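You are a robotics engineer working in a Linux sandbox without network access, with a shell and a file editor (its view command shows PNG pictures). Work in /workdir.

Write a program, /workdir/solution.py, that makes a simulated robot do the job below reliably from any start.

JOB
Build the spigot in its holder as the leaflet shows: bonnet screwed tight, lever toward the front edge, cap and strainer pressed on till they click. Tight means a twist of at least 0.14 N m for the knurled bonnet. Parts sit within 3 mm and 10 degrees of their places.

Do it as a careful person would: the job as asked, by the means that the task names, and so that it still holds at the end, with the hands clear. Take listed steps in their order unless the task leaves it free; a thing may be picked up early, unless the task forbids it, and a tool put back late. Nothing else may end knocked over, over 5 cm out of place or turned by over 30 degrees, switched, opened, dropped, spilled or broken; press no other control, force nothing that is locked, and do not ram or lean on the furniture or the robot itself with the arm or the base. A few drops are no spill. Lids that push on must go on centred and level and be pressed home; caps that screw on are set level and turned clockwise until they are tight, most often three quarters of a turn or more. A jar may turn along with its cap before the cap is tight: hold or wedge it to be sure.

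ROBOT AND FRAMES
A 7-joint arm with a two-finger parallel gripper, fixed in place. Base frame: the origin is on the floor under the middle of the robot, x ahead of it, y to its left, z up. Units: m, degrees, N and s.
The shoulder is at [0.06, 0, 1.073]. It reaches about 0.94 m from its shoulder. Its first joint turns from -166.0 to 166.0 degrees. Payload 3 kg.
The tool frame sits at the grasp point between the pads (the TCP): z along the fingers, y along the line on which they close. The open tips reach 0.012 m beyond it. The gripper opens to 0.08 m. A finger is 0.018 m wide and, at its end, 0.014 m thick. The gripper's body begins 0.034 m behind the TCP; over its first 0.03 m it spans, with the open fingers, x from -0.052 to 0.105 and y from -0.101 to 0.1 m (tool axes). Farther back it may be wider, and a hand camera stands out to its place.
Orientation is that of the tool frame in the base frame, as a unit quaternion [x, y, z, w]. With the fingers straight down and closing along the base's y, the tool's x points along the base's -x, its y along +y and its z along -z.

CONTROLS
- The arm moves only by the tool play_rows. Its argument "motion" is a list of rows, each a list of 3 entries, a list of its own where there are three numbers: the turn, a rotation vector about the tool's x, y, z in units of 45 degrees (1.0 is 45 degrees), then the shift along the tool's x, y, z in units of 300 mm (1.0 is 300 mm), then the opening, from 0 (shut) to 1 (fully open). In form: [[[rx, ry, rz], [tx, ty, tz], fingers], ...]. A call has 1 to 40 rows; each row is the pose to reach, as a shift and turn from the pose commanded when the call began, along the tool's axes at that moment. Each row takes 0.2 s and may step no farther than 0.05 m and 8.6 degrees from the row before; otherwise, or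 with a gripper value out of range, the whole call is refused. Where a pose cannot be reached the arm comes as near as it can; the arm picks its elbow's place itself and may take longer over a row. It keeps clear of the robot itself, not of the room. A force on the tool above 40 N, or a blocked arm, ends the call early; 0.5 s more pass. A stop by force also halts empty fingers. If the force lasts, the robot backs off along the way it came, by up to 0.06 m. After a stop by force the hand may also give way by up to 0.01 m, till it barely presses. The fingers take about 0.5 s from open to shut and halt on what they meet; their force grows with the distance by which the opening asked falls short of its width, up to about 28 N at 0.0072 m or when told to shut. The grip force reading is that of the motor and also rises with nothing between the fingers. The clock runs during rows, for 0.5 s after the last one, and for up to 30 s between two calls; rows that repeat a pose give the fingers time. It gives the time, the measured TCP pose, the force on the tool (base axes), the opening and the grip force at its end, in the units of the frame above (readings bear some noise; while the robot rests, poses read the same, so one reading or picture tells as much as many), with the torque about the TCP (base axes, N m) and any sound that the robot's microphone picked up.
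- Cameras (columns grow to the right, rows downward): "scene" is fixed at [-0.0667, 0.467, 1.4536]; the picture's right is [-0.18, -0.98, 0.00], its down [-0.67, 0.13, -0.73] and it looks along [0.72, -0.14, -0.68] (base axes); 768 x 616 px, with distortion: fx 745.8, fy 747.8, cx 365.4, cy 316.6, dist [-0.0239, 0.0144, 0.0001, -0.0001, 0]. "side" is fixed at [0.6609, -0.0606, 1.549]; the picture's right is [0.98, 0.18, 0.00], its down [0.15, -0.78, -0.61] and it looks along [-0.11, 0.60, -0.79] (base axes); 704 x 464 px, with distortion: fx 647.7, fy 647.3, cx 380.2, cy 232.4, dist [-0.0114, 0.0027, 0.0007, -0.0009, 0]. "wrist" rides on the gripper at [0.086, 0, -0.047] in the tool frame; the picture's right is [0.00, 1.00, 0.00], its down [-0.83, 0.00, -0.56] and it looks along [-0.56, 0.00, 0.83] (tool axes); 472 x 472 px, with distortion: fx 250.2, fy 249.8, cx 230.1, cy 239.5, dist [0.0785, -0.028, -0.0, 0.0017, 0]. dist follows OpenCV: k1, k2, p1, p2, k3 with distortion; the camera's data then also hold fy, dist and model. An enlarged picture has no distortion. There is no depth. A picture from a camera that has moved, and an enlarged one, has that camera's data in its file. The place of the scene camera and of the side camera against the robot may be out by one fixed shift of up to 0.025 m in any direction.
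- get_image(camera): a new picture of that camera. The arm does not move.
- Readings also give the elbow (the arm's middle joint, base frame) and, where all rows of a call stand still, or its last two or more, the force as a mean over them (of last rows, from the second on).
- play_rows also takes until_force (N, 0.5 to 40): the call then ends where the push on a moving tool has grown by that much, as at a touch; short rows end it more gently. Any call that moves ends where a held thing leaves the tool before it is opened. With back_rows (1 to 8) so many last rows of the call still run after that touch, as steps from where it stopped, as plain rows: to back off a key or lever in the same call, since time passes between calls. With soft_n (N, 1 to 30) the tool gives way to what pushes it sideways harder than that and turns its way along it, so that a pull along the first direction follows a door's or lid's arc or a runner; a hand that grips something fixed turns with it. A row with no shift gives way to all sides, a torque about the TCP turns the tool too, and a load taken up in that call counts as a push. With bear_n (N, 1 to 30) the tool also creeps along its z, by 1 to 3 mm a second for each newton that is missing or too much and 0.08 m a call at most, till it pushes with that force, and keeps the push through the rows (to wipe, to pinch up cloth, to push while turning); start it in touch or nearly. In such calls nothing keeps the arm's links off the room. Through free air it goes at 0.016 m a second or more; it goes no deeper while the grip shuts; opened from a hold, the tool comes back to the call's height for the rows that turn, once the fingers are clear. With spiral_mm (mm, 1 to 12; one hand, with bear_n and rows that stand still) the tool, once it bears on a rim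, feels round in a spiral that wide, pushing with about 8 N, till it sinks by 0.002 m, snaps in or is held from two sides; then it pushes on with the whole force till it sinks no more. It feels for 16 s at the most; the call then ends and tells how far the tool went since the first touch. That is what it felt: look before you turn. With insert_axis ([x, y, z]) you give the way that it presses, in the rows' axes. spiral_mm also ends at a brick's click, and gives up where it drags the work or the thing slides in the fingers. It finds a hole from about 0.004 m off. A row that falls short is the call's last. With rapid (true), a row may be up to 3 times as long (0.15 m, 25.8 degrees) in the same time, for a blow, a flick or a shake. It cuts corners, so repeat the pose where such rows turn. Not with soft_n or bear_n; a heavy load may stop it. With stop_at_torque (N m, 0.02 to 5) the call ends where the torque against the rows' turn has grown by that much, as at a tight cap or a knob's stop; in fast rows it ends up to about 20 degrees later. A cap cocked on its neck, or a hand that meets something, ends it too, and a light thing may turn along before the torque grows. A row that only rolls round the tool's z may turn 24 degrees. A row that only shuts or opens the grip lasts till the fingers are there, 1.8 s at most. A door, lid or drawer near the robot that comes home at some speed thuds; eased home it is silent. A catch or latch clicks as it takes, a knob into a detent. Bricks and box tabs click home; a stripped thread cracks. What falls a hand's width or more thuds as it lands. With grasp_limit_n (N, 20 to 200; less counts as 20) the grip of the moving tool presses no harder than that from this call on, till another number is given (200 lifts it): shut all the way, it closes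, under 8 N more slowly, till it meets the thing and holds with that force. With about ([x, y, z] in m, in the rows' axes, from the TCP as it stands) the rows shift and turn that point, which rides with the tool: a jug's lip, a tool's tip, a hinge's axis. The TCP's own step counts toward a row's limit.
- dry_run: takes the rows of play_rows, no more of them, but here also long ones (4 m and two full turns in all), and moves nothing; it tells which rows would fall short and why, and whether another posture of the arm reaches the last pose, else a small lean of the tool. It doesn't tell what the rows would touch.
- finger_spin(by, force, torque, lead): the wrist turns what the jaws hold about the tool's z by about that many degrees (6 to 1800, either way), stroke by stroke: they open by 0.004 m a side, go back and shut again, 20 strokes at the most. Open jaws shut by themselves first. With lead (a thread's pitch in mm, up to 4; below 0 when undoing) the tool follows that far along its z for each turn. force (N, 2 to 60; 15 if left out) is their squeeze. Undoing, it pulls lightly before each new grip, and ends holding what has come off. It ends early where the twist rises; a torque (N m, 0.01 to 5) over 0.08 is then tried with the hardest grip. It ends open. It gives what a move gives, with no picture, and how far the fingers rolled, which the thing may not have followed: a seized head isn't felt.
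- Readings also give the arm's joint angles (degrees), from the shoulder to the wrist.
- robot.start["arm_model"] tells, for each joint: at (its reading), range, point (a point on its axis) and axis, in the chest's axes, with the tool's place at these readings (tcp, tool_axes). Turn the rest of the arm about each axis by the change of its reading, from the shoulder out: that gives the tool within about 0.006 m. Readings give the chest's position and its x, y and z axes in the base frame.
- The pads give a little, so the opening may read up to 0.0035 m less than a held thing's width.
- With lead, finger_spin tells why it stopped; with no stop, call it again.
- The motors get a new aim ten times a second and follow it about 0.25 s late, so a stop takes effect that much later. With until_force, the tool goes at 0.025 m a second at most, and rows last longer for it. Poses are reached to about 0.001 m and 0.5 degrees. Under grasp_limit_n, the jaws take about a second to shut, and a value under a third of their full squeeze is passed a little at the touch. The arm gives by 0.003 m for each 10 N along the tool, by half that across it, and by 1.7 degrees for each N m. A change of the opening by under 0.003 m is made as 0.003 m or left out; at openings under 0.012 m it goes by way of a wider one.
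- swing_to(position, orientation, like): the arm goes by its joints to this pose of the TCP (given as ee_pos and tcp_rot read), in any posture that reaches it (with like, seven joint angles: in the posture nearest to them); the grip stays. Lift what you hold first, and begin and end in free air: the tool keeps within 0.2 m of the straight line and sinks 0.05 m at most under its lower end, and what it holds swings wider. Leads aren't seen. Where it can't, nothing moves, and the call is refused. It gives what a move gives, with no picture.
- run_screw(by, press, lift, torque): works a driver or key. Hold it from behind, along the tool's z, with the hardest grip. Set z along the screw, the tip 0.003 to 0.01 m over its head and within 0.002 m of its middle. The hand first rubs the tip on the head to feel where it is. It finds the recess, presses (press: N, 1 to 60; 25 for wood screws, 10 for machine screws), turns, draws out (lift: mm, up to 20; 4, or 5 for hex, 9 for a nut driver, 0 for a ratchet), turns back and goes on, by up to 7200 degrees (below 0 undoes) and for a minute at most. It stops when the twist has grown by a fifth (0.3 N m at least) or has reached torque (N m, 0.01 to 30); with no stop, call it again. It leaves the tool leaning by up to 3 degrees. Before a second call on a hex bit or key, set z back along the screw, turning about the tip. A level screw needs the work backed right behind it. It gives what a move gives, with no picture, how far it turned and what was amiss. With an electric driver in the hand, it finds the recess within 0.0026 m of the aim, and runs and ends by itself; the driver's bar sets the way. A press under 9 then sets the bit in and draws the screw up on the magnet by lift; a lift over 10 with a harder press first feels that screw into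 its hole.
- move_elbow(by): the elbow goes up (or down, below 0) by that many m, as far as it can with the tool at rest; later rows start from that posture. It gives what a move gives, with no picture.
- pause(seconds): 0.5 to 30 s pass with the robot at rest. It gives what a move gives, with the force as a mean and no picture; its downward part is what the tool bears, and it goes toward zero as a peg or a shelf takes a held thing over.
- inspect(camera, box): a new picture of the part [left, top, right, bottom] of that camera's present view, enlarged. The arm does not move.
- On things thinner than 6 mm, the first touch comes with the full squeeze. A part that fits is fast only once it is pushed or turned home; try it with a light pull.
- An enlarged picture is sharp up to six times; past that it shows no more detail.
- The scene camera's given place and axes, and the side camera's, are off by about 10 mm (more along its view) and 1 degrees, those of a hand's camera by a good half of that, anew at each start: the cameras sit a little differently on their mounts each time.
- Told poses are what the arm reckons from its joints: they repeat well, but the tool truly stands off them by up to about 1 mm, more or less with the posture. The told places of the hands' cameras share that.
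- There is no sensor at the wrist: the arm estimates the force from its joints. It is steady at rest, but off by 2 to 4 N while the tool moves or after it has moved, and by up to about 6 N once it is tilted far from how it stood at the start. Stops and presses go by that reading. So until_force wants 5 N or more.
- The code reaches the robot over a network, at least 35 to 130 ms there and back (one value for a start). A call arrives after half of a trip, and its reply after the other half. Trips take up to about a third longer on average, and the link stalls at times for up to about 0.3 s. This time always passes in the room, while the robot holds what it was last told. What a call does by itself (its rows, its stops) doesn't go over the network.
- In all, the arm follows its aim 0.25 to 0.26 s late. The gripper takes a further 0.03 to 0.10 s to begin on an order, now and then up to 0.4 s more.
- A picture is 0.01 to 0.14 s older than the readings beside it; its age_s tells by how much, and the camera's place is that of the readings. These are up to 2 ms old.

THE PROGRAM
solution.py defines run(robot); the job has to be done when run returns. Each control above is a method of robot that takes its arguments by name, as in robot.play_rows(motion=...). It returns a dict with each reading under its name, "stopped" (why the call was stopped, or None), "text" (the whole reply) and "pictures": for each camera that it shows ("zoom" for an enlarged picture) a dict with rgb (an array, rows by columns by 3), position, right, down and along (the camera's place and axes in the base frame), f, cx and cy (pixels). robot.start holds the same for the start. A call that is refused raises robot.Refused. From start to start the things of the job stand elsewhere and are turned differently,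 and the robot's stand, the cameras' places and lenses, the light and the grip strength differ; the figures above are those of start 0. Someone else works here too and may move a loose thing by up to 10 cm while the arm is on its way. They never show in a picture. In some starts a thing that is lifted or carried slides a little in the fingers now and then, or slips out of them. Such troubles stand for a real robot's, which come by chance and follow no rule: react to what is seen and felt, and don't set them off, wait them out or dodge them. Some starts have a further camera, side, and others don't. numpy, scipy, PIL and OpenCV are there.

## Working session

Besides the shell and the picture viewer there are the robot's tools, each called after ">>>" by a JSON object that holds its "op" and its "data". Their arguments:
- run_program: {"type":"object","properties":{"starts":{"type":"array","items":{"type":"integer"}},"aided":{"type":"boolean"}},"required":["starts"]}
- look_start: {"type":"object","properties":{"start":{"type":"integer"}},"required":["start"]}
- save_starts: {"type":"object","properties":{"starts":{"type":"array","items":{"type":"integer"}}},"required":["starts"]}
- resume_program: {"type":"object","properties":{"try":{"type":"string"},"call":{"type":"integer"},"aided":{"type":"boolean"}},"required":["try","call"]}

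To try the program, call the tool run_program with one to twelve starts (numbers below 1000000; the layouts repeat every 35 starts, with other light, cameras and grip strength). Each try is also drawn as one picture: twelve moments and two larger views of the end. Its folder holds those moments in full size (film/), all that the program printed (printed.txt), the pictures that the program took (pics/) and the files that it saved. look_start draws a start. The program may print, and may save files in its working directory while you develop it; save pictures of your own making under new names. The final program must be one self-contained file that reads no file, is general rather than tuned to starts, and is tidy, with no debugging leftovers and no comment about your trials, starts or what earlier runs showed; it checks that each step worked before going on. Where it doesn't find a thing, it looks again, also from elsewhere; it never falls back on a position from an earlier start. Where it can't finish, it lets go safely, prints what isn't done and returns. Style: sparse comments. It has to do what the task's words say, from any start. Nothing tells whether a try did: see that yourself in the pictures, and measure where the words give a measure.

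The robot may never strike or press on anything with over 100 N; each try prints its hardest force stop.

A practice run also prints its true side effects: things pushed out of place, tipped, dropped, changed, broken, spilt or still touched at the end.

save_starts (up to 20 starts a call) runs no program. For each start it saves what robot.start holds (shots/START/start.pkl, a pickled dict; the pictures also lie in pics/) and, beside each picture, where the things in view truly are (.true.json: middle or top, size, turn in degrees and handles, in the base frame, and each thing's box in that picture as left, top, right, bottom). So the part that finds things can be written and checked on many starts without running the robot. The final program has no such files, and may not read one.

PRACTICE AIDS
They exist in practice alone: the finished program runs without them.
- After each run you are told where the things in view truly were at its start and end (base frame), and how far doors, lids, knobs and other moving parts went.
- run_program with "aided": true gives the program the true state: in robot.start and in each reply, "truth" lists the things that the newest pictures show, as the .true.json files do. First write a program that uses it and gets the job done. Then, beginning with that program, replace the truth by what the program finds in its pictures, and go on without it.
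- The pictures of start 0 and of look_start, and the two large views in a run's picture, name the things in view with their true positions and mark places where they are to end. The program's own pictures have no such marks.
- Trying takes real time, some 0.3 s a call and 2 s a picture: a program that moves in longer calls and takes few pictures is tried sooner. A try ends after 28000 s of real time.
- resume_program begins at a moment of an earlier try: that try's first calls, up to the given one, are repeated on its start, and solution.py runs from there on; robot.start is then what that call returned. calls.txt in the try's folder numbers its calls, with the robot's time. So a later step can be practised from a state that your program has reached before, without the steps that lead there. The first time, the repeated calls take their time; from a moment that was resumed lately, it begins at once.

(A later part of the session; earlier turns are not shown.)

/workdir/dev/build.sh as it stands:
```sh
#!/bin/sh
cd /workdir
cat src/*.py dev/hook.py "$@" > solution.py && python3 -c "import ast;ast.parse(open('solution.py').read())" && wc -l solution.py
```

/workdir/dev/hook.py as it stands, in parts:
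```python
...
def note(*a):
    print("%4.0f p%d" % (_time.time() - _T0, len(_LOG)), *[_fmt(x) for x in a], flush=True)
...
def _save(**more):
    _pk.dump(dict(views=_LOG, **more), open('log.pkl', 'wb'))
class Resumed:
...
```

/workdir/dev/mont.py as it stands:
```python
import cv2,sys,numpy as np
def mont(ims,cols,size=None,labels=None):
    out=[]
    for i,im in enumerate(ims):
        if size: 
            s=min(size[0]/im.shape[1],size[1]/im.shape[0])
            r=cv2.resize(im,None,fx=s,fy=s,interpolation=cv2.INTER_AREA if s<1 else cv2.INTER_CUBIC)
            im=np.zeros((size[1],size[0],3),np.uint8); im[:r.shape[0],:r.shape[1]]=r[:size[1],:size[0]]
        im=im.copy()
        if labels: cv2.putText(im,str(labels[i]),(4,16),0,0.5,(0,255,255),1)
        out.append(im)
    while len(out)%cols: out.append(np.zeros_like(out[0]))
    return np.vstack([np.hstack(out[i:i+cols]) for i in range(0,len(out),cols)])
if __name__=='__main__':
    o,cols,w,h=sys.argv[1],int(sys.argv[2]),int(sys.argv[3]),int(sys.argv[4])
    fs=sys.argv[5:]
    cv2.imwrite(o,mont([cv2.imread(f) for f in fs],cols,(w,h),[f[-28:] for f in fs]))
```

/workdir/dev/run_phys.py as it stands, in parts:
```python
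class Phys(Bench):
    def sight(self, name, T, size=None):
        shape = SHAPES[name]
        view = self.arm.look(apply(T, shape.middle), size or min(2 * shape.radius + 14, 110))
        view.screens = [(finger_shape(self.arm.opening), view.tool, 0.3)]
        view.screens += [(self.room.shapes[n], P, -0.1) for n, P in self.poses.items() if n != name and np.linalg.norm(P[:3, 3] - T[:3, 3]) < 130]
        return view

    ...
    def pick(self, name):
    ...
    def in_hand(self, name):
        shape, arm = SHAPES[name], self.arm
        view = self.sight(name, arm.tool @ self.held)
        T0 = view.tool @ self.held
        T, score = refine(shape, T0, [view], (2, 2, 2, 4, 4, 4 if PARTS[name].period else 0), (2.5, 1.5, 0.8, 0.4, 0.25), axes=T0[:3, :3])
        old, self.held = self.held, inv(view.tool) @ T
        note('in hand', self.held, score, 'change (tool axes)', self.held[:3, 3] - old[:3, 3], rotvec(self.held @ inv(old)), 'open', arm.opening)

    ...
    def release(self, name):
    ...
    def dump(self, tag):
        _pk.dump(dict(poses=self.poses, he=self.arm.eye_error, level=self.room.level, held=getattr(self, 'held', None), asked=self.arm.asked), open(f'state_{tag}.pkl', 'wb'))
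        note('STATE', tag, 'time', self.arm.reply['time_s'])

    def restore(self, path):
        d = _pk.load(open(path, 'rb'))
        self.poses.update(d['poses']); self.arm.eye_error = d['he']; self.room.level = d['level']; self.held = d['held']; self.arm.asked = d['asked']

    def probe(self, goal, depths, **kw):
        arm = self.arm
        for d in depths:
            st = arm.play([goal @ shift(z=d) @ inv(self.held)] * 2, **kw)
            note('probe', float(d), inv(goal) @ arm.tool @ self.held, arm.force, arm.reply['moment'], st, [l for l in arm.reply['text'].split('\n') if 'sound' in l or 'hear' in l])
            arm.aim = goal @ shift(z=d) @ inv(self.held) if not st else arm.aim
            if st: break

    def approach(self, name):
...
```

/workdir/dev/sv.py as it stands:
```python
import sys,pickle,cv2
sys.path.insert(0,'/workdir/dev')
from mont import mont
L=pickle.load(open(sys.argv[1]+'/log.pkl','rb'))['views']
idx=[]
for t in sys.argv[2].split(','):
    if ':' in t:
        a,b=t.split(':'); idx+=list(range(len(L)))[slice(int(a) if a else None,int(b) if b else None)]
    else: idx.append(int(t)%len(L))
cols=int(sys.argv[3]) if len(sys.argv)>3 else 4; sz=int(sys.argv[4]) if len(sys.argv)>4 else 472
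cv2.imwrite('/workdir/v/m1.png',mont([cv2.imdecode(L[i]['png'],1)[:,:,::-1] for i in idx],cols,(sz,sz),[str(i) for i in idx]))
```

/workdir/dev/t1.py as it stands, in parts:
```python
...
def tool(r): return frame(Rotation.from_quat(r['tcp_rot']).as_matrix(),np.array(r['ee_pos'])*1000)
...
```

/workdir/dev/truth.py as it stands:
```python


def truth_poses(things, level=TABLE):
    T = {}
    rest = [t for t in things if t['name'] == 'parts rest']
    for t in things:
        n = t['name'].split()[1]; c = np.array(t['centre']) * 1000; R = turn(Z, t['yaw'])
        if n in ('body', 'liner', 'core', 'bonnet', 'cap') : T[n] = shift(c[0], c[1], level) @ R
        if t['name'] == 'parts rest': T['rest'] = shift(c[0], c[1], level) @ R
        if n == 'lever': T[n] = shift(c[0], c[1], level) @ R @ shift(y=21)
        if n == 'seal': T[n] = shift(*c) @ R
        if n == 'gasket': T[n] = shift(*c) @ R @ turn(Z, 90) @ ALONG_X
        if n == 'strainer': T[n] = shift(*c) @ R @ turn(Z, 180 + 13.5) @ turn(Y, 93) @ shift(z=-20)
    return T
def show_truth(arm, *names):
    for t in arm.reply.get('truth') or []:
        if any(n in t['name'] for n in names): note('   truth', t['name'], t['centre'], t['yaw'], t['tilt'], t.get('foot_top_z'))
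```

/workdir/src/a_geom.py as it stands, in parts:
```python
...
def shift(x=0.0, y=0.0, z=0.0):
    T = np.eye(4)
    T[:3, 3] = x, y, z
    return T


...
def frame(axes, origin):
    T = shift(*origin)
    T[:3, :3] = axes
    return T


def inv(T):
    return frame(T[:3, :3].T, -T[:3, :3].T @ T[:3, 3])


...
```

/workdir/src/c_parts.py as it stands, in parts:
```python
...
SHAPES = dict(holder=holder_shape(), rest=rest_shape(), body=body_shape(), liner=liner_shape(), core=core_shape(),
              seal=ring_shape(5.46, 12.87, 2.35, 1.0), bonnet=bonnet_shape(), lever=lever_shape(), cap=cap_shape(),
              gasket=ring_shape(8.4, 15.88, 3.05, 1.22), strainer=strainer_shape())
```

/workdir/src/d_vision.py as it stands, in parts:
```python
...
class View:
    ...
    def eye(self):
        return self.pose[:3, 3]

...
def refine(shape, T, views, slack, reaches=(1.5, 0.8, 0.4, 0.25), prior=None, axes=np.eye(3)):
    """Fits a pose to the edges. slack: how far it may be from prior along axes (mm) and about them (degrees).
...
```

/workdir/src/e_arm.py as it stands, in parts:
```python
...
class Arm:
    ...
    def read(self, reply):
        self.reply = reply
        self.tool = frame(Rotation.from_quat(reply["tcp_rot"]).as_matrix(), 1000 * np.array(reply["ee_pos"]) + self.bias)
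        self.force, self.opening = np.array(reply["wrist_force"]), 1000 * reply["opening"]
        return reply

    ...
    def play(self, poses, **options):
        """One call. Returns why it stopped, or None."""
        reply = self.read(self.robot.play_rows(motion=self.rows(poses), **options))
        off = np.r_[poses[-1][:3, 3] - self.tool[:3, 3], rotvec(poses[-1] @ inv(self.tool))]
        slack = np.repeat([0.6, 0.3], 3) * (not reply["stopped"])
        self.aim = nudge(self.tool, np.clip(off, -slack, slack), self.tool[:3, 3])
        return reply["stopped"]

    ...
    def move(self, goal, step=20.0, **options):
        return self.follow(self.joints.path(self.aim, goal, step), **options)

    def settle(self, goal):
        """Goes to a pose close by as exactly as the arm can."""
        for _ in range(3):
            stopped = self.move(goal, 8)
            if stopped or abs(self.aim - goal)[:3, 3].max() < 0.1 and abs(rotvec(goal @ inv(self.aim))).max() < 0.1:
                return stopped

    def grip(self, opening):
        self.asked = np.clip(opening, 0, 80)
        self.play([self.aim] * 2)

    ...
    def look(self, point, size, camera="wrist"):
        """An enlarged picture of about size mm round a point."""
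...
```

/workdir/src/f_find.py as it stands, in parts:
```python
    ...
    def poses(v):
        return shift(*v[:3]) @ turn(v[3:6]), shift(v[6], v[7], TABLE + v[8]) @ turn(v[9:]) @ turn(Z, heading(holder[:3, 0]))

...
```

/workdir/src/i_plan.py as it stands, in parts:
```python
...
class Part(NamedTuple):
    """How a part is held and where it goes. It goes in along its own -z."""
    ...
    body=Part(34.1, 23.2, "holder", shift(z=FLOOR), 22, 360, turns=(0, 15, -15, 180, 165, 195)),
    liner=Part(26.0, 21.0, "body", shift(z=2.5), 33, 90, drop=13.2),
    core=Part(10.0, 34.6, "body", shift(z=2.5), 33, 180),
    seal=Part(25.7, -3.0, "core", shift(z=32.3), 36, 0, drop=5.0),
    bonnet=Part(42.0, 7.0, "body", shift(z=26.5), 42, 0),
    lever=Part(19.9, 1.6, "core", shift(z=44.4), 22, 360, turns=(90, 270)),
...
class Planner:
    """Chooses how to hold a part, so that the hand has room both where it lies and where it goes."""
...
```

```bash
cd /workdir; cat $(ls -d runs/* | tail -1)/printed.txt | cut -c1-200 | sed -n '9,24p'
```

```text
  14 p6 in hand [0.04 -0.32 33.16 | z -0.004 0.005 -1.000 yaw 149.9] 0.77 change (tool axes) [0.04, -0.03, -0.02] [0.06, -0.02, 0.21] open 25.20
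  15 p7 base [0.22 0.05 0.15 | 0.00 0.00 0.00] 0.74
  16 p7 before [-0.66 -0.12 23.12 | 0.09 0.10 0.01] [2.1, -3.0, 0.6]
  16 p7 STATE above time 48.30
  17 p7 probe 18.00 [-0.60 -0.12 18.01 | 0.21 0.11 0.01] [2.7, -2.1, 0.8] [0.12, 0.21, 0.16] None []
  18 p7 probe 16.00 [-0.52 -0.26 17.61 | 0.09 0.10 0.01] [2.0, -2.7, 3.7] [0.08, 0.15, 0.14] None []
  18 p7 probe 14.00 [-0.31 -0.47 17.11 | 0.09 0.10 0.01] [2.1, -2.6, 4.9] [0.1, 0.23, 0.12] None []
  19 p7 probe 12.00 [-0.24 -0.47 15.71 | 0.21 0.11 0.01] [0.8, -4.4, 6.9] [0.14, 0.34, 0.16] None []
  21 p7 probe 10.00 [-0.23 -0.60 15.71 | -0.02 0.08 0.01] [1.1, -3.2, 9.2] [0.16, 0.34, 0.18] None []
  21 p7 turn 4
  22 p7 probe 10.00 [-0.50 -0.30 15.01 | -0.15 0.18 -0.23] [-0.9, -4.6, 9.2] [0.25, 0.4, 0.11] None []
  22 p7 turn 8
  23 p7 probe 10.00 [-0.50 -0.24 14.01 | -0.15 -0.05 -0.19] [-0.3, -4.7, 6.9] [0.18, 0.22, 0.08] None []
  23 p7 turn 12
  24 p7 probe 10.00 [-0.62 0.29 13.61 | -0.05 0.07 -0.28] [-2.0, -5.0, 7.2] [0.22, 0.14, 0.02] None []
  24 p7 turn 16
```

```bash
cd /workdir; grep -n " 4[78]\.[0-9] s" runs/013_start0/calls.txt; cat > dev/r1.py <<'E'


def run(robot):
    b = Phys(Resumed(robot, '/workdir/shots/0/start.pkl')); b.planner = Planner(b.room)
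    try:
        b.restore('/workdir/runs/013_start0/state_above.pkl')
        b.arm.look(b.poses['body'][:3,3], 60)
        goal = _pk.load(open('/workdir/runs/013_start0/goal.pkl','rb')) @ shift(0.4, 0, 0)
        b.probe(goal, [18, 14, 10, 6, 2, -2, -6, -9, -12, -15, -18])
        b.in_hand('liner'); b.poses['liner'] = b.arm.tool @ b.held; b.release('liner'); b.dump('liner')
    finally:
        _save()
E
dev/build.sh dev/truth.py dev/run_phys.py dev/r1.py; head -3 runs/013_start0/calls.txt
```

```text
38:38 47.1 s play_rows
39:39 47.1 s inspect
40:40 47.3 s inspect
41:41 48.3 s play_rows
1148 solution.py
1 4.7 s play_rows
2 7.5 s play_rows
3 7.5 s inspect
```

>>> {"op": "resume_program", "data": {"try": "runs/013_start0", "call": 41, "aided": true}}

```text
start 0: the program ran to its end; ended at 63 s after 16 calls; force stops 0; side effects: none; picture: runs/014_start0/film.png
truly, at the start (base frame, m): spigot body middle [0.444, 0.559, 0.758], turned 1.0 degrees; valve liner middle [0.666, 0.426, 0.755], turned 46.0 degrees; valve core middle [0.471, 0.409, 0.773], turned 50.0 degrees; stem seal middle [0.716, 0.389, 0.755], turned -30.0 degrees; spigot lever middle [0.52, 0.323, 0.746], turned -6.0 degrees; shank gasket middle [0.688, 0.341, 0.762], turned -120.0 degrees; knurled bonnet middle [0.524, 0.61, 0.75], turned -38.0 degrees; stem cap middle [0.528, 0.395, 0.748], turned -14.0 degrees; mesh strainer middle [0.663, 0.289, 0.757], turned 136.0 degrees
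truly, at the end (base frame, m): spigot body middle [0.594, 0.474, 0.792], turned -45.0 degrees; valve liner middle [0.595, 0.474, 0.808], turned 135.0 degrees; valve core middle [0.471, 0.409, 0.773], turned 50.0 degrees; stem seal middle [0.716, 0.389, 0.755], turned -30.0 degrees; spigot lever middle [0.52, 0.323, 0.746], turned -6.0 degrees; shank gasket middle [0.688, 0.341, 0.762], turned -120.0 degrees; knurled bonnet middle [0.524, 0.61, 0.75], turned -38.0 degrees; stem cap middle [0.528, 0.395, 0.748], turned -14.0 degrees; mesh strainer middle [0.663, 0.289, 0.757], turned 136.0 degrees; parts rest middle [0.688, 0.34, 0.748], turned -30.0 degrees; spigot leaflet middle [0.768, 0.691, 0.873], turned -31.0 degrees; gift bottle middle [0.37, 0.691, 0.812], turned -45.0 degrees; gift bottle middle [0.43, 0.751, 0.812], turned -20.0 degrees; gift bottle middle [0.31, 0.631, 0.812], turned -70.0 degrees
  12 p1 probe 18.00 [0.03 0.62 18.31 | 0.21 0.11 0.08] [2.7, -2.4, 0.9] [0.21, 0.18, 0.17] None []
  13 p1 probe 14.00 [-0.04 -0.22 16.41 | 0.09 0.10 0.08] [1.6, -3.6, 4.9] [0.18, 0.22, 0.18] None []
  14 p1 probe 10.00 [-0.25 -0.85 15.41 | 0.09 0.10 0.08] [0.0, -4.9, 8.9] [0.13, 0.26, 0.16] None []
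  15 p1 probe 6.00 [-0.36 -1.27 13.01 | -0.26 0.17 0.01] [0.8, -4.1, 11.3] [0.13, 0.16, 0.26] None []
  16 p1 probe 2.00 [-0.01 -1.48 10.81 | -0.26 0.17 0.01] [0.2, -4.7, 14.6] [0.2, 0.27, 0.23] None []
  17 p1 probe -2.00 [0.20 -1.61 8.50 | -0.25 0.06 0.01] [-1.6, -6.0, 18.3] [0.12, 0.25, 0.18] None []
  19 p1 probe -6.00 [0.36 -1.89 5.70 | -0.38 0.15 0.01] [-0.6, -4.3, 19.4] [0.08, 0.19, 0.09] None []
  21 p1 probe -9.00 [0.36 -1.75 3.00 | -0.38 0.15 0.01] [-0.9, -4.1, 19.7] [0.15, 0.16, 0.14] None []
  22 p1 probe -12.00 [0.29 -1.53 -0.00 | -0.38 0.15 0.01] [-1.6, -4.4, 20.5] [0.09, 0.25, 0.18] None []
  23 p1 probe -15.00 [0.14 -1.74 -0.81 | -0.26 0.17 0.01] [-4.4, -8.0, 24.9] [0.05, 0.33, 0.17] None []
  25 p1 probe -18.00 [0.14 -1.74 -0.81 | -0.26 0.17 0.01] [-6.2, -9.5, 30.1] [-0.06, 0.37, 0.18] None []
  26 p2 in hand [-0.39 0.17 32.63 | z -0.047 -0.018 -0.999 yaw 151.1] 0.27 change (tool axes) [-0.43, 0.49, -0.53] [-1.27, 2.49, 1.3] open 25.20
  28 p2 released [2.2, -1.4, 1.7] []
  30 p3 liner in holder [-0.62 1.23 35.73 | z -0.024 0.032 1.000 yaw 179.1] 0.15
  30 p3    truth valve liner [0.595, 0.474, 0.808] 135.00 3 [0.792, 0.823]
  30 p3 STATE liner time 62.80
```

```bash
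cd /workdir; cat $(ls -d runs/* | tail -1)/printed.txt | cut -c1-200 | head -4
```

```text
  12 p1 probe 18.00 [0.03 0.62 18.31 | 0.21 0.11 0.08] [2.7, -2.4, 0.9] [0.21, 0.18, 0.17] None []
  13 p1 probe 14.00 [-0.04 -0.22 16.41 | 0.09 0.10 0.08] [1.6, -3.6, 4.9] [0.18, 0.22, 0.18] None []
  14 p1 probe 10.00 [-0.25 -0.85 15.41 | 0.09 0.10 0.08] [0.0, -4.9, 8.9] [0.13, 0.26, 0.16] None []
  15 p1 probe 6.00 [-0.36 -1.27 13.01 | -0.26 0.17 0.01] [0.8, -4.1, 11.3] [0.13, 0.16, 0.26] None []
```

```bash
cd /workdir; python3 dev/sv.py runs/014_start0 0,1,2 3 600; tail -3 runs/014_start0/calls.txt; cat > dev/r1.py <<'E'


def run(robot):
    b = Phys(Resumed(robot, '/workdir/shots/0/start.pkl')); b.planner = Planner(b.room)
    try:
        b.restore('/workdir/runs/014_start0/state_liner.pkl')
        arm = b.arm; B = b.poses['body']
        arm.look(B[:3,3]+35*Z, 60)
        arm.grip(0)
        b.held = np.eye(4)
        top = frame(arm.aim[:3,:3], B[:3,3] + (35.55+12)*Z)
        for d in [22, 19, 16, 13, 10, 7, 4, 1, -2, -5, -8, -11, -14]:
            st = arm.play([shift(z=d) @ top]*2); arm.aim = shift(z=d) @ top
            note(d, arm.tool[:3,3]-top[:3,3], arm.force, st)
            show_truth(arm, 'liner')
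        arm.move(shift(z=45) @ top); arm.grip(60)
        b.sight('body', B, 60); show_truth(arm, 'liner', 'body'); b.dump('liner')
    finally:
        _save()
E
dev/build.sh dev/truth.py dev/run_phys.py dev/r1.py
```

```text
55 61.2 s play_rows
56 62.8 s play_rows
57 62.9 s inspect
1155 solution.py
```

View /workdir/v/m1.png

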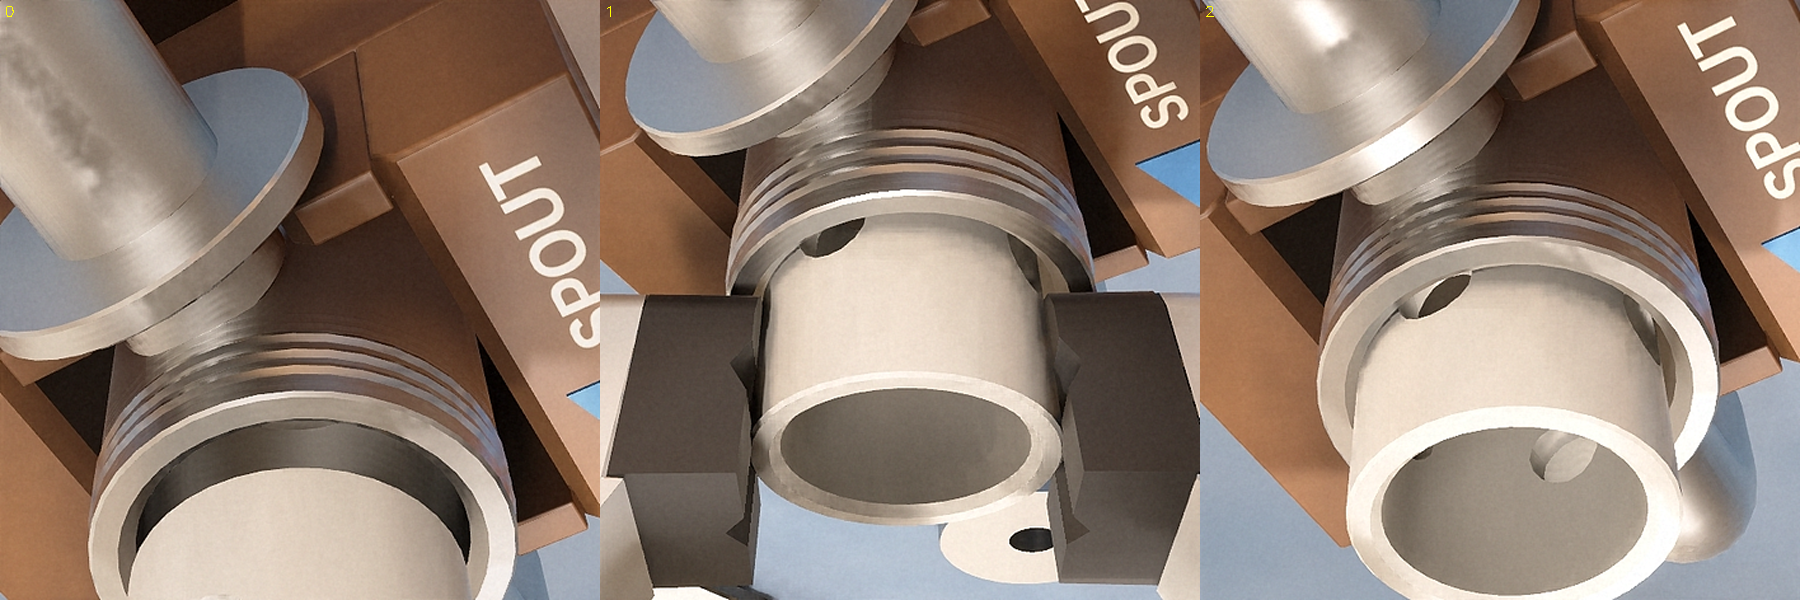

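>>> {"op": "resume_program", "data": {"try": "runs/014_start0", "call": 56, "aided": true}}

```text
start 0: the program ran to its end; ended at 80 s after 18 calls; force stops 0; side effects: none; picture: runs/015_start0/film.png
truly, at the start (base frame, m): spigot body middle [0.444, 0.559, 0.758], turned 1.0 degrees; valve liner middle [0.666, 0.426, 0.755], turned 46.0 degrees; valve core middle [0.471, 0.409, 0.773], turned 50.0 degrees; stem seal middle [0.716, 0.389, 0.755], turned -30.0 degrees; spigot lever middle [0.52, 0.323, 0.746], turned -6.0 degrees; shank gasket middle [0.688, 0.341, 0.762], turned -120.0 degrees; knurled bonnet middle [0.524, 0.61, 0.75], turned -38.0 degrees; stem cap middle [0.528, 0.395, 0.748], turned -14.0 degrees; mesh strainer middle [0.663, 0.289, 0.757], turned 136.0 degrees
truly, at the end (base frame, m): spigot body middle [0.595, 0.474, 0.792], turned -45.0 degrees; valve liner middle [0.595, 0.475, 0.795], turned 135.0 degrees; valve core middle [0.471, 0.409, 0.773], turned 50.0 degrees; stem seal middle [0.716, 0.389, 0.755], turned -30.0 degrees; spigot lever middle [0.52, 0.323, 0.746], turned -6.0 degrees; shank gasket middle [0.688, 0.341, 0.762], turned -120.0 degrees; knurled bonnet middle [0.524, 0.61, 0.75], turned -38.0 degrees; stem cap middle [0.528, 0.395, 0.748], turned -14.0 degrees; mesh strainer middle [0.663, 0.289, 0.757], turned 136.0 degrees; parts rest middle [0.688, 0.34, 0.748], turned -30.0 degrees; spigot leaflet middle [0.768, 0.691, 0.873], turned -31.0 degrees; gift bottle middle [0.37, 0.691, 0.812], turned -45.0 degrees; gift bottle middle [0.43, 0.751, 0.812], turned -20.0 degrees; gift bottle middle [0.31, 0.631, 0.812], turned -70.0 degrees
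  20 p1 22 [0.04, 0.61, 21.99] [1.3, -2.3, 0.2] None
  20 p1    truth valve liner [0.595, 0.474, 0.808] 135.00 3 [0.792, 0.823]
  21 p1 19 [0.04, 0.41, 18.89] [0.4, -1.8, 0.7] None
  21 p1    truth valve liner [0.595, 0.474, 0.808] 135.00 3 [0.792, 0.823]
  21 p1 16 [0.34, 0.51, 16.39] [0.5, -1.8, 1.0] None
  21 p1    truth valve liner [0.595, 0.474, 0.808] 135.00 3 [0.792, 0.823]
  22 p1 13 [0.24, 0.71, 13.89] [0.5, -1.2, 1.6] None
  22 p1    truth valve liner [0.595, 0.474, 0.808] 135.00 3 [0.792, 0.823]
  22 p1 10 [0.34, 0.71, 13.79] [-1.0, -2.6, 6.1] None
  22 p1    truth valve liner [0.595, 0.474, 0.808] 135.00 3 [0.792, 0.824]
  23 p1 7 [0.34, 0.71, 13.59] [-2.6, -2.4, 11.1] None
  23 p1    truth valve liner [0.595, 0.474, 0.808] 135.00 3 [0.792, 0.823]
  25 p1 4 [0.74, 0.61, 13.09] [-4.0, -5.9, 16.2] None
  25 p1    truth valve liner [0.595, 0.475, 0.807] 135.00 2 [0.792, 0.823]
  26 p1 1 [0.94, 0.11, 11.49] [-4.7, -7.2, 19.5] None
  26 p1    truth valve liner [0.595, 0.475, 0.806] 135.00 0 [0.791, 0.821]
  27 p1 -2 [0.94, 0.11, 8.99] [-5.3, -7.4, 20.4] None
  27 p1    truth valve liner [0.595, 0.475, 0.804] 135.00 0 [0.788, 0.819]
  28 p1 -5 [0.94, 0.21, 6.29] [-5.5, -6.9, 20.6] None
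  28 p1    truth valve liner [0.595, 0.475, 0.801] 135.00 0 [0.786, 0.816]
  29 p1 -8 [0.94, -0.09, 2.79] [-4.9, -7.1, 19.4] None
  29 p1    truth valve liner [0.595, 0.475, 0.797] 135.00 0 [0.782, 0.812]
  31 p1 -11 [0.74, 0.11, 0.99] [-5.6, -8.2, 20.9] None
  31 p1    truth valve liner [0.595, 0.475, 0.795] 135.00 0 [0.78, 0.81]
  33 p1 -14 [0.74, 0.11, 0.89] [-7.3, -9.7, 25.1] None
  33 p1    truth valve liner [0.595, 0.475, 0.795] 135.00 0 [0.78, 0.81]
  35 p2    truth spigot body [0.595, 0.474, 0.792] -45.00 0 [0.774, 0.81]
  35 p2    truth valve liner [0.595, 0.475, 0.795] 135.00 0 [0.78, 0.81]
  35 p2 STATE liner time 79.40
```

```bash
cd /workdir; R=$(ls -d runs/* | tail -1); cat $R/printed.txt | cut -c1-200 | head -14;  python3 dev/sv.py $R 0,1 2 600
```

```text
  20 p1 22 [0.04, 0.61, 21.99] [1.3, -2.3, 0.2] None
  20 p1    truth valve liner [0.595, 0.474, 0.808] 135.00 3 [0.792, 0.823]
  21 p1 19 [0.04, 0.41, 18.89] [0.4, -1.8, 0.7] None
  21 p1    truth valve liner [0.595, 0.474, 0.808] 135.00 3 [0.792, 0.823]
  21 p1 16 [0.34, 0.51, 16.39] [0.5, -1.8, 1.0] None
  21 p1    truth valve liner [0.595, 0.474, 0.808] 135.00 3 [0.792, 0.823]
  22 p1 13 [0.24, 0.71, 13.89] [0.5, -1.2, 1.6] None
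  22 p1    truth valve liner [0.595, 0.474, 0.808] 135.00 3 [0.792, 0.823]
  22 p1 10 [0.34, 0.71, 13.79] [-1.0, -2.6, 6.1] None
  22 p1    truth valve liner [0.595, 0.474, 0.808] 135.00 3 [0.792, 0.824]
  23 p1 7 [0.34, 0.71, 13.59] [-2.6, -2.4, 11.1] None
  23 p1    truth valve liner [0.595, 0.474, 0.808] 135.00 3 [0.792, 0.823]
  25 p1 4 [0.74, 0.61, 13.09] [-4.0, -5.9, 16.2] None
  25 p1    truth valve liner [0.595, 0.475, 0.807] 135.00 2 [0.792, 0.823]
```

View /workdir/v/m1.png

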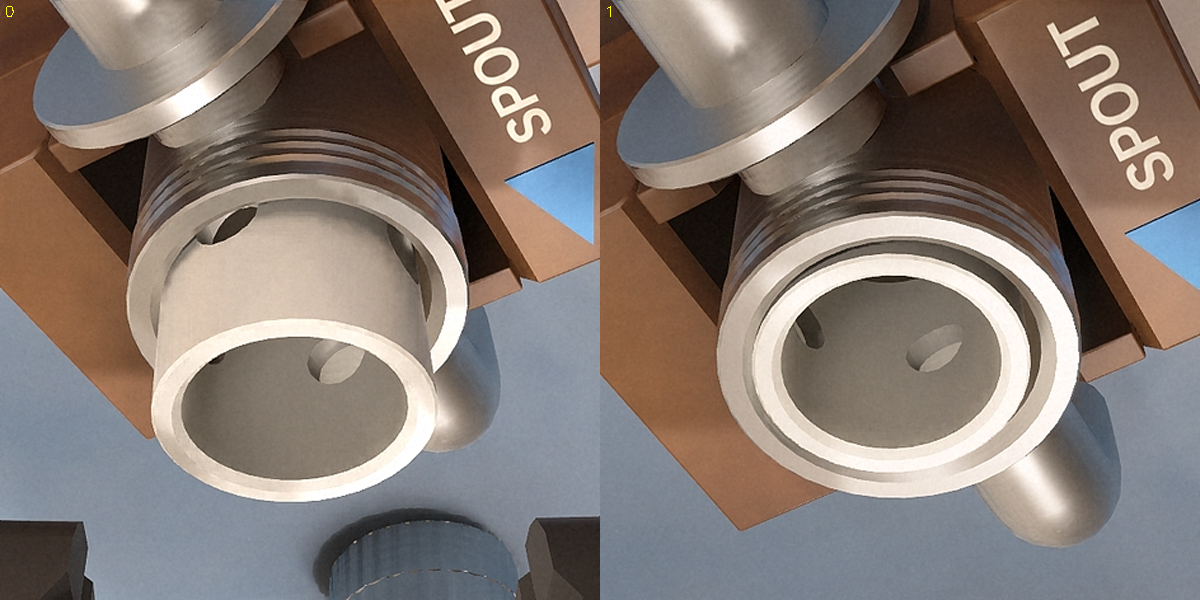

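```bash
cd /workdir; tail -2 runs/015_start0/calls.txt; python3 - <<'E'
s=open('src/i_plan.py').read()
s=s.replace('liner=Part(26.0, 21.0, "body", shift(z=2.5), 33, 90, drop=13.2)','liner=Part(26.0, 16.0, "body", shift(z=6), 30, 90, drop=15.2)')
s=s.replace('core=Part(10.0, 34.6, "body", shift(z=2.5), 33, 180)','core=Part(10.0, 34.6, "liner", np.eye(4), 30, 180)')
s=s.replace('seal=Part(25.7, -3.0, "core", shift(z=32.3), 36, 0, drop=5.0)','seal=Part(25.7, -3.0, "core", shift(z=32.4), 36, 0, drop=1.7)')
s=s.replace('"body", shift(z=26.5), 42, 0)','"body", shift(z=30), 42, 0)')
open('src/i_plan.py','w').write(s)
E
cat > dev/r1.py <<'E'


def run(robot):
    b = Phys(Resumed(robot, '/workdir/shots/0/start.pkl')); b.planner = Planner(b.room)
    try:
        b.restore('/workdir/runs/015_start0/state_liner.pkl')
        arm = b.arm; B = b.poses['body']
        L = B @ shift(z=6.3); b.poses['liner'] = L
        v = b.sight('liner', L)
        B, sc = refine(SHAPES['body'], B, [v], (1,1,0.1,0,0,0)); note('body', inv(b.poses['holder']) @ B, sc); b.poses['body'] = B
        v = b.sight('liner', L)
        L, sc = refine(SHAPES['liner'], L, [v], (1,1,1,0,0,3)); note('liner', inv(B) @ L, sc); b.poses['liner'] = L
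        b.pick('core'); goal = b.approach('core'); b.dump('above')
        b.probe(goal, [30, 28, 26, 22, 16, 10, 4, 0, -2, -4, -6, -8])
        b.in_hand('core'); b.poses['core'] = b.arm.tool @ b.held; b.release('core'); b.dump('core')
        b.pick('seal'); goal = b.approach('seal'); b.dump('above2')
        b.probe(goal, [30, 24, 18, 14, 12, 10, 8, 6, 4, 2, 0, -2, -4])
        b.in_hand('seal'); b.poses['seal'] = b.arm.tool @ b.held; b.release('seal'); b.dump('seal')
    finally:
        _save()
E
dev/build.sh dev/truth.py dev/run_phys.py dev/r1.py
```

```text
73 79.4 s play_rows
74 79.5 s inspect
1156 solution.py
```

>>> {"op": "resume_program", "data": {"try": "runs/015_start0", "call": 73, "aided": true}}

```text
start 0: the program crashed; ended at 112 s after 34 calls; force stops 0; side effects: none; picture: runs/016_start0/film.png
truly, at the start (base frame, m): spigot body middle [0.444, 0.559, 0.758], turned 1.0 degrees; valve liner middle [0.666, 0.426, 0.755], turned 46.0 degrees; valve core middle [0.471, 0.409, 0.773], turned 50.0 degrees; stem seal middle [0.716, 0.389, 0.755], turned -30.0 degrees; spigot lever middle [0.52, 0.323, 0.746], turned -6.0 degrees; shank gasket middle [0.688, 0.341, 0.762], turned -120.0 degrees; knurled bonnet middle [0.524, 0.61, 0.75], turned -38.0 degrees; stem cap middle [0.528, 0.395, 0.748], turned -14.0 degrees; mesh strainer middle [0.663, 0.289, 0.757], turned 136.0 degrees
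truly, at the end (base frame, m): spigot body middle [0.595, 0.474, 0.792], turned -45.0 degrees; valve liner middle [0.595, 0.475, 0.795], turned 135.0 degrees; valve core middle [0.595, 0.474, 0.811], turned 135.0 degrees; stem seal middle [0.716, 0.389, 0.755], turned -30.0 degrees; spigot lever middle [0.52, 0.323, 0.746], turned -6.0 degrees; shank gasket middle [0.688, 0.341, 0.762], turned -120.0 degrees; knurled bonnet middle [0.524, 0.61, 0.75], turned -38.0 degrees; stem cap middle [0.528, 0.395, 0.748], turned -14.0 degrees; mesh strainer middle [0.663, 0.289, 0.757], turned 136.0 degrees; parts rest middle [0.688, 0.34, 0.748], turned -30.0 degrees; spigot leaflet middle [0.768, 0.691, 0.873], turned -31.0 degrees; gift bottle middle [0.37, 0.691, 0.812], turned -45.0 degrees; gift bottle middle [0.43, 0.751, 0.812], turned -20.0 degrees; gift bottle middle [0.31, 0.631, 0.812], turned -70.0 degrees
ange (tool axes) [0.07, 0.02, -0.02] [-0.02, -0.02, -0.24] open 9.20
  29 p6 go True
  30 p7 in hand [-0.59 -0.55 46.90 | z -0.002 0.010 -1.000 yaw 165.3] 0.74 change (tool axes) [-0.01, 0.05, 0.07] [-0.04, 0.18, 0.2] open 9.20
  31 p8 base [-0.07 0.11 -0.19 | 0.00 0.00 0.00] 0.80
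  33 p8 before [-0.46 -0.49 33.34 | 0.10 0.00 -0.11] [0.6, -3.4, -1.4]
  33 p8 STATE above time 97.20
  34 p8 probe 30.00 [0.39 -0.35 29.94 | 0.10 0.00 -0.11] [1.0, -2.5, -1.1] [0.24, 0.03, 0.11] None []
  35 p8 probe 28.00 [-0.38 0.43 28.53 | 0.10 0.00 -0.11] [0.6, -2.5, -1.1] [0.24, 0.04, 0.09] None []
  36 p8 probe 26.00 [-0.08 0.53 26.13 | 0.13 -0.11 -0.11] [0.5, -1.7, -1.4] [0.09, 0.0, 0.2] None []
  37 p8 probe 22.00 [-0.17 0.51 22.53 | 0.10 0.00 -0.11] [0.3, -1.7, -1.2] [0.14, -0.03, 0.01] None []
  38 p8 probe 16.00 [-0.42 0.15 16.32 | -0.01 -0.03 -0.11] [0.5, -1.4, -1.0] [0.16, -0.05, 0.06] None []
  39 p8 probe 10.00 [-0.30 0.11 10.72 | 0.10 0.00 -0.11] [1.6, -1.8, -0.1] [0.08, 0.13, 0.06] None []
  40 p8 probe 4.00 [-0.37 0.19 4.61 | 0.10 0.00 -0.11] [1.1, -0.8, 0.5] [0.05, -0.05, 0.11] None []
  41 p8 probe 0.00 [-0.37 0.20 0.31 | 0.10 0.00 -0.11] [1.6, -0.5, 0.9] [-0.01, 0.06, 0.1] None []
  42 p8 probe -2.00 [0.06 0.05 -1.59 | 0.10 0.00 -0.11] [1.7, -0.6, 0.9] [-0.04, 0.1, 0.05] None []
  43 p8 probe -4.00 [0.15 -0.11 -1.89 | -0.01 -0.03 -0.11] [1.5, -0.8, 4.1] [-0.06, 0.13, 0.1] None []
  44 p8 probe -6.00 [0.15 -0.25 -1.89 | -0.01 -0.03 -0.11] [0.2, -1.8, 7.6] [-0.06, 0.12, 0.11] None []
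  46 p8 probe -8.00 [0.06 -0.56 -1.90 | -0.04 0.08 -0.11] [-1.0, -2.8, 10.9] [-0.08, 0.12, 0.11] None []
  46 p9 in hand [-0.66 -0.17 46.73 | z 0.003 0.001 -1.000 yaw 165.3] 0.69 change (tool axes) [-0.07, 0.37, -0.16] [-0.52, -0.27, 0.01] open 9.20
  48 p9 released [1.7, -0.8, 1.7] []
  49 p10 core in holder [0.35 1.42 38.42 | z 0.003 -0.003 1.000 yaw -179.3] 0.77
  49 p10    truth valve core [0.595, 0.474, 0.811] 135.00 0 [0.778, 0.844]
  49 p10 STATE core time 111.90
Traceback (most recent call last):
  File "solution.py", line 1152, in run
    b.pick('seal'); goal = b.approach('seal'); b.dump('above2')
    ~~~~~~^^^^^^^^
  File "solution.py", line 1036, in pick
    T, G = self.planner.plan(name, goal)
    ^^^^
TypeError: cannot unpack non-iterable NoneType object
```

```bash
cd /workdir; R=$(ls -d runs/* | tail -1); cat $R/printed.txt | cut -c1-190 | head -44;  python3 dev/sv.py $R 2,3,4,6,7,8,9,10,11,12,14,15,16,17 5 380
```

```text
  16 p1 body [-0.03 0.53 34.47 | 0.09 -0.03 0.25] 0.70
  17 p2 liner [0.14 0.81 5.80 | 0.00 0.00 0.01] 0.80
  18 p2 go True G [-0.00 0.00 46.60 | z 0.000 -0.000 -1.000 yaw 165.0]
  19 p3 core lies [471.09 408.70 739.67 | z 0.000 0.000 1.000 yaw 50.7] 0.75 vs truth [-0.17 -0.26 0.12 | 0.00 0.00 0.71]
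  21 p3 down None [0.6, -2.1, -0.6]
  22 p4 second look [0.03 0.01 -0.02 | 0.04 -0.02 0.52] 0.76 tool off [0.50 0.37 -0.27 | -0.02 0.10 0.06]
  23 p4 grip 9.20 28.00 [0.6, -2.1, -0.2] expected [-0.61 -0.37 46.89 | z 0.002 -0.000 -1.000 yaw 164.4]
  23 p5 in hand [-0.64 -0.62 46.85 | z 0.001 0.011 -1.000 yaw 165.3] 0.74 change (tool axes) [-0.03, -0.25, -0.04] [0.64, 0.06, 0.92] open 9.20
  25 p6 in hand [-0.57 -0.59 46.83 | z 0.001 0.011 -1.000 yaw 165.1] 0.76 change (tool axes) [0.07, 0.02, -0.02] [-0.02, -0.02, -0.24] open 9.20
  29 p6 go True
  30 p7 in hand [-0.59 -0.55 46.90 | z -0.002 0.010 -1.000 yaw 165.3] 0.74 change (tool axes) [-0.01, 0.05, 0.07] [-0.04, 0.18, 0.2] open 9.20
  31 p8 base [-0.07 0.11 -0.19 | 0.00 0.00 0.00] 0.80
  33 p8 before [-0.46 -0.49 33.34 | 0.10 0.00 -0.11] [0.6, -3.4, -1.4]
  33 p8 STATE above time 97.20
  34 p8 probe 30.00 [0.39 -0.35 29.94 | 0.10 0.00 -0.11] [1.0, -2.5, -1.1] [0.24, 0.03, 0.11] None []
  35 p8 probe 28.00 [-0.38 0.43 28.53 | 0.10 0.00 -0.11] [0.6, -2.5, -1.1] [0.24, 0.04, 0.09] None []
  36 p8 probe 26.00 [-0.08 0.53 26.13 | 0.13 -0.11 -0.11] [0.5, -1.7, -1.4] [0.09, 0.0, 0.2] None []
  37 p8 probe 22.00 [-0.17 0.51 22.53 | 0.10 0.00 -0.11] [0.3, -1.7, -1.2] [0.14, -0.03, 0.01] None []
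  38 p8 probe 16.00 [-0.42 0.15 16.32 | -0.01 -0.03 -0.11] [0.5, -1.4, -1.0] [0.16, -0.05, 0.06] None []
  39 p8 probe 10.00 [-0.30 0.11 10.72 | 0.10 0.00 -0.11] [1.6, -1.8, -0.1] [0.08, 0.13, 0.06] None []
  40 p8 probe 4.00 [-0.37 0.19 4.61 | 0.10 0.00 -0.11] [1.1, -0.8, 0.5] [0.05, -0.05, 0.11] None []
  41 p8 probe 0.00 [-0.37 0.20 0.31 | 0.10 0.00 -0.11] [1.6, -0.5, 0.9] [-0.01, 0.06, 0.1] None []
  42 p8 probe -2.00 [0.06 0.05 -1.59 | 0.10 0.00 -0.11] [1.7, -0.6, 0.9] [-0.04, 0.1, 0.05] None []
  43 p8 probe -4.00 [0.15 -0.11 -1.89 | -0.01 -0.03 -0.11] [1.5, -0.8, 4.1] [-0.06, 0.13, 0.1] None []
  44 p8 probe -6.00 [0.15 -0.25 -1.89 | -0.01 -0.03 -0.11] [0.2, -1.8, 7.6] [-0.06, 0.12, 0.11] None []
  46 p8 probe -8.00 [0.06 -0.56 -1.90 | -0.04 0.08 -0.11] [-1.0, -2.8, 10.9] [-0.08, 0.12, 0.11] None []
  46 p9 in hand [-0.66 -0.17 46.73 | z 0.003 0.001 -1.000 yaw 165.3] 0.69 change (tool axes) [-0.07, 0.37, -0.16] [-0.52, -0.27, 0.01] open 9.20
  48 p9 released [1.7, -0.8, 1.7] []
  49 p10 core in holder [0.35 1.42 38.42 | z 0.003 -0.003 1.000 yaw -179.3] 0.77
  49 p10    truth valve core [0.595, 0.474, 0.811] 135.00 0 [0.778, 0.844]
  49 p10 STATE core time 111.90
Traceback (most recent call last):
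  File "solution.py", line 1152, in run
    b.pick('seal'); goal = b.approach('seal'); b.dump('above2')
    ~~~~~~^^^^^^^^
  File "solution.py", line 1036, in pick
    T, G = self.planner.plan(name, goal)
    ^^^^
TypeError: cannot unpack non-iterable NoneType object
```

View /workdir/v/m1.png

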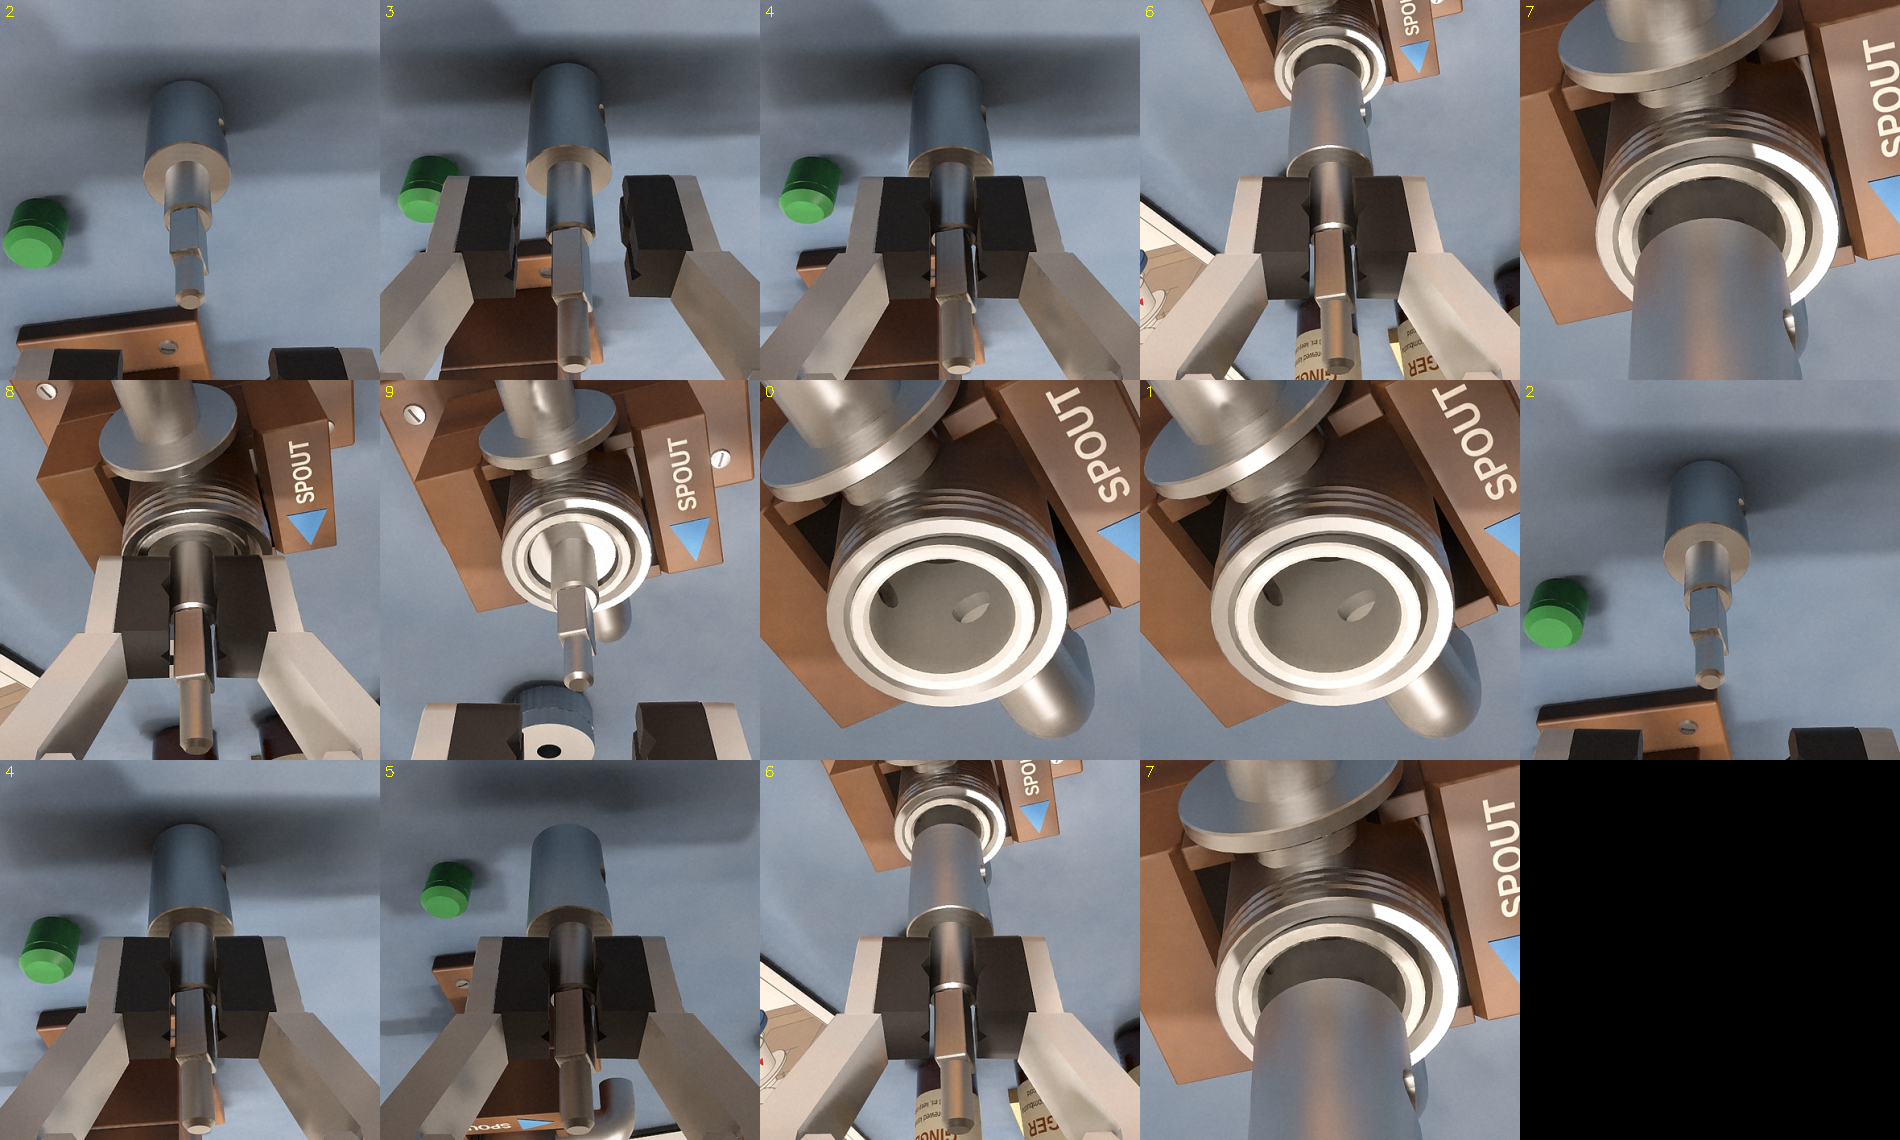

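```bash
cd /workdir; tail -2 runs/016_start0/calls.txt; python3 - <<'E'
s=open('src/i_plan.py').read()
s=s.replace('liner=Part(26.0, 16.0, "body", shift(z=6), 30, 90, drop=15.2)','liner=Part(26.0, 16.0, "body", shift(z=4), 32, 90, drop=17.5)')
s=s.replace('core=Part(10.0, 34.6, "liner", np.eye(4), 30, 180)','core=Part(10.0, 34.2, "liner", np.eye(4), 30, 180)')
s=s.replace('seal=Part(25.7, -3.0, "core", shift(z=32.4), 36, 0, drop=1.7)','seal=Part(25.7, -5.0, "core", shift(z=32.4), 36, 0, drop=6.5)')
open('src/i_plan.py','w').write(s)
E
cat >> dev/run_phys.py <<'E'

    def press(self, top, depths, name, axis=Z):
        arm = self.arm
        for d in depths:
            st = arm.play([shift(*d * axis) @ top] * 2); arm.aim = shift(*d * axis) @ top
            note('press', d, arm.tool[:3, 3] - top[:3, 3], arm.force, st, [l for l in arm.reply['text'].split('\n') if 'sound' in l or 'hear' in l],
                 [(t['name'], t['centre'], t['tilt']) for t in arm.reply.get('truth') or [] if t['name'].split()[1] in name])
            if st: break
E
cat > dev/r1.py <<'E'


def run(robot):
    b = Phys(Resumed(robot, '/workdir/shots/0/start.pkl')); b.planner = Planner(b.room)
    try:
        b.restore('/workdir/runs/016_start0/state_core.pkl')
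        arm = b.arm; B = b.poses['body']
        arm.look(B[:3,3]+35*Z, 60)
        b.pick('seal'); goal = b.approach('seal'); b.dump('above2')
        b.probe(goal, [30, 24, 18, 14, 12, 10, 8, 6, 4, 2, 0])
        b.in_hand('seal'); b.poses['seal'] = b.arm.tool @ b.held; b.release('seal'); b.dump('seal')
        top = frame(arm.aim[:3,:3], b.poses['core'][:3,3] + (34.7+12)*Z)
        arm.grip(13); arm.move(shift(z=30) @ top); arm.settle(shift(z=12) @ top)
        b.press(top, [9, 6, 3, 0, -3, -6, -9, -12, -15], ('seal', 'liner'))
        arm.move(shift(z=45) @ top); arm.grip(60)
        b.sight('body', B, 60); b.dump('seal2')
    finally:
        _save()
E
dev/build.sh dev/truth.py dev/run_phys.py dev/r1.py
```

```text
106 111.9 s play_rows
107 111.9 s inspect
1162 solution.py
```

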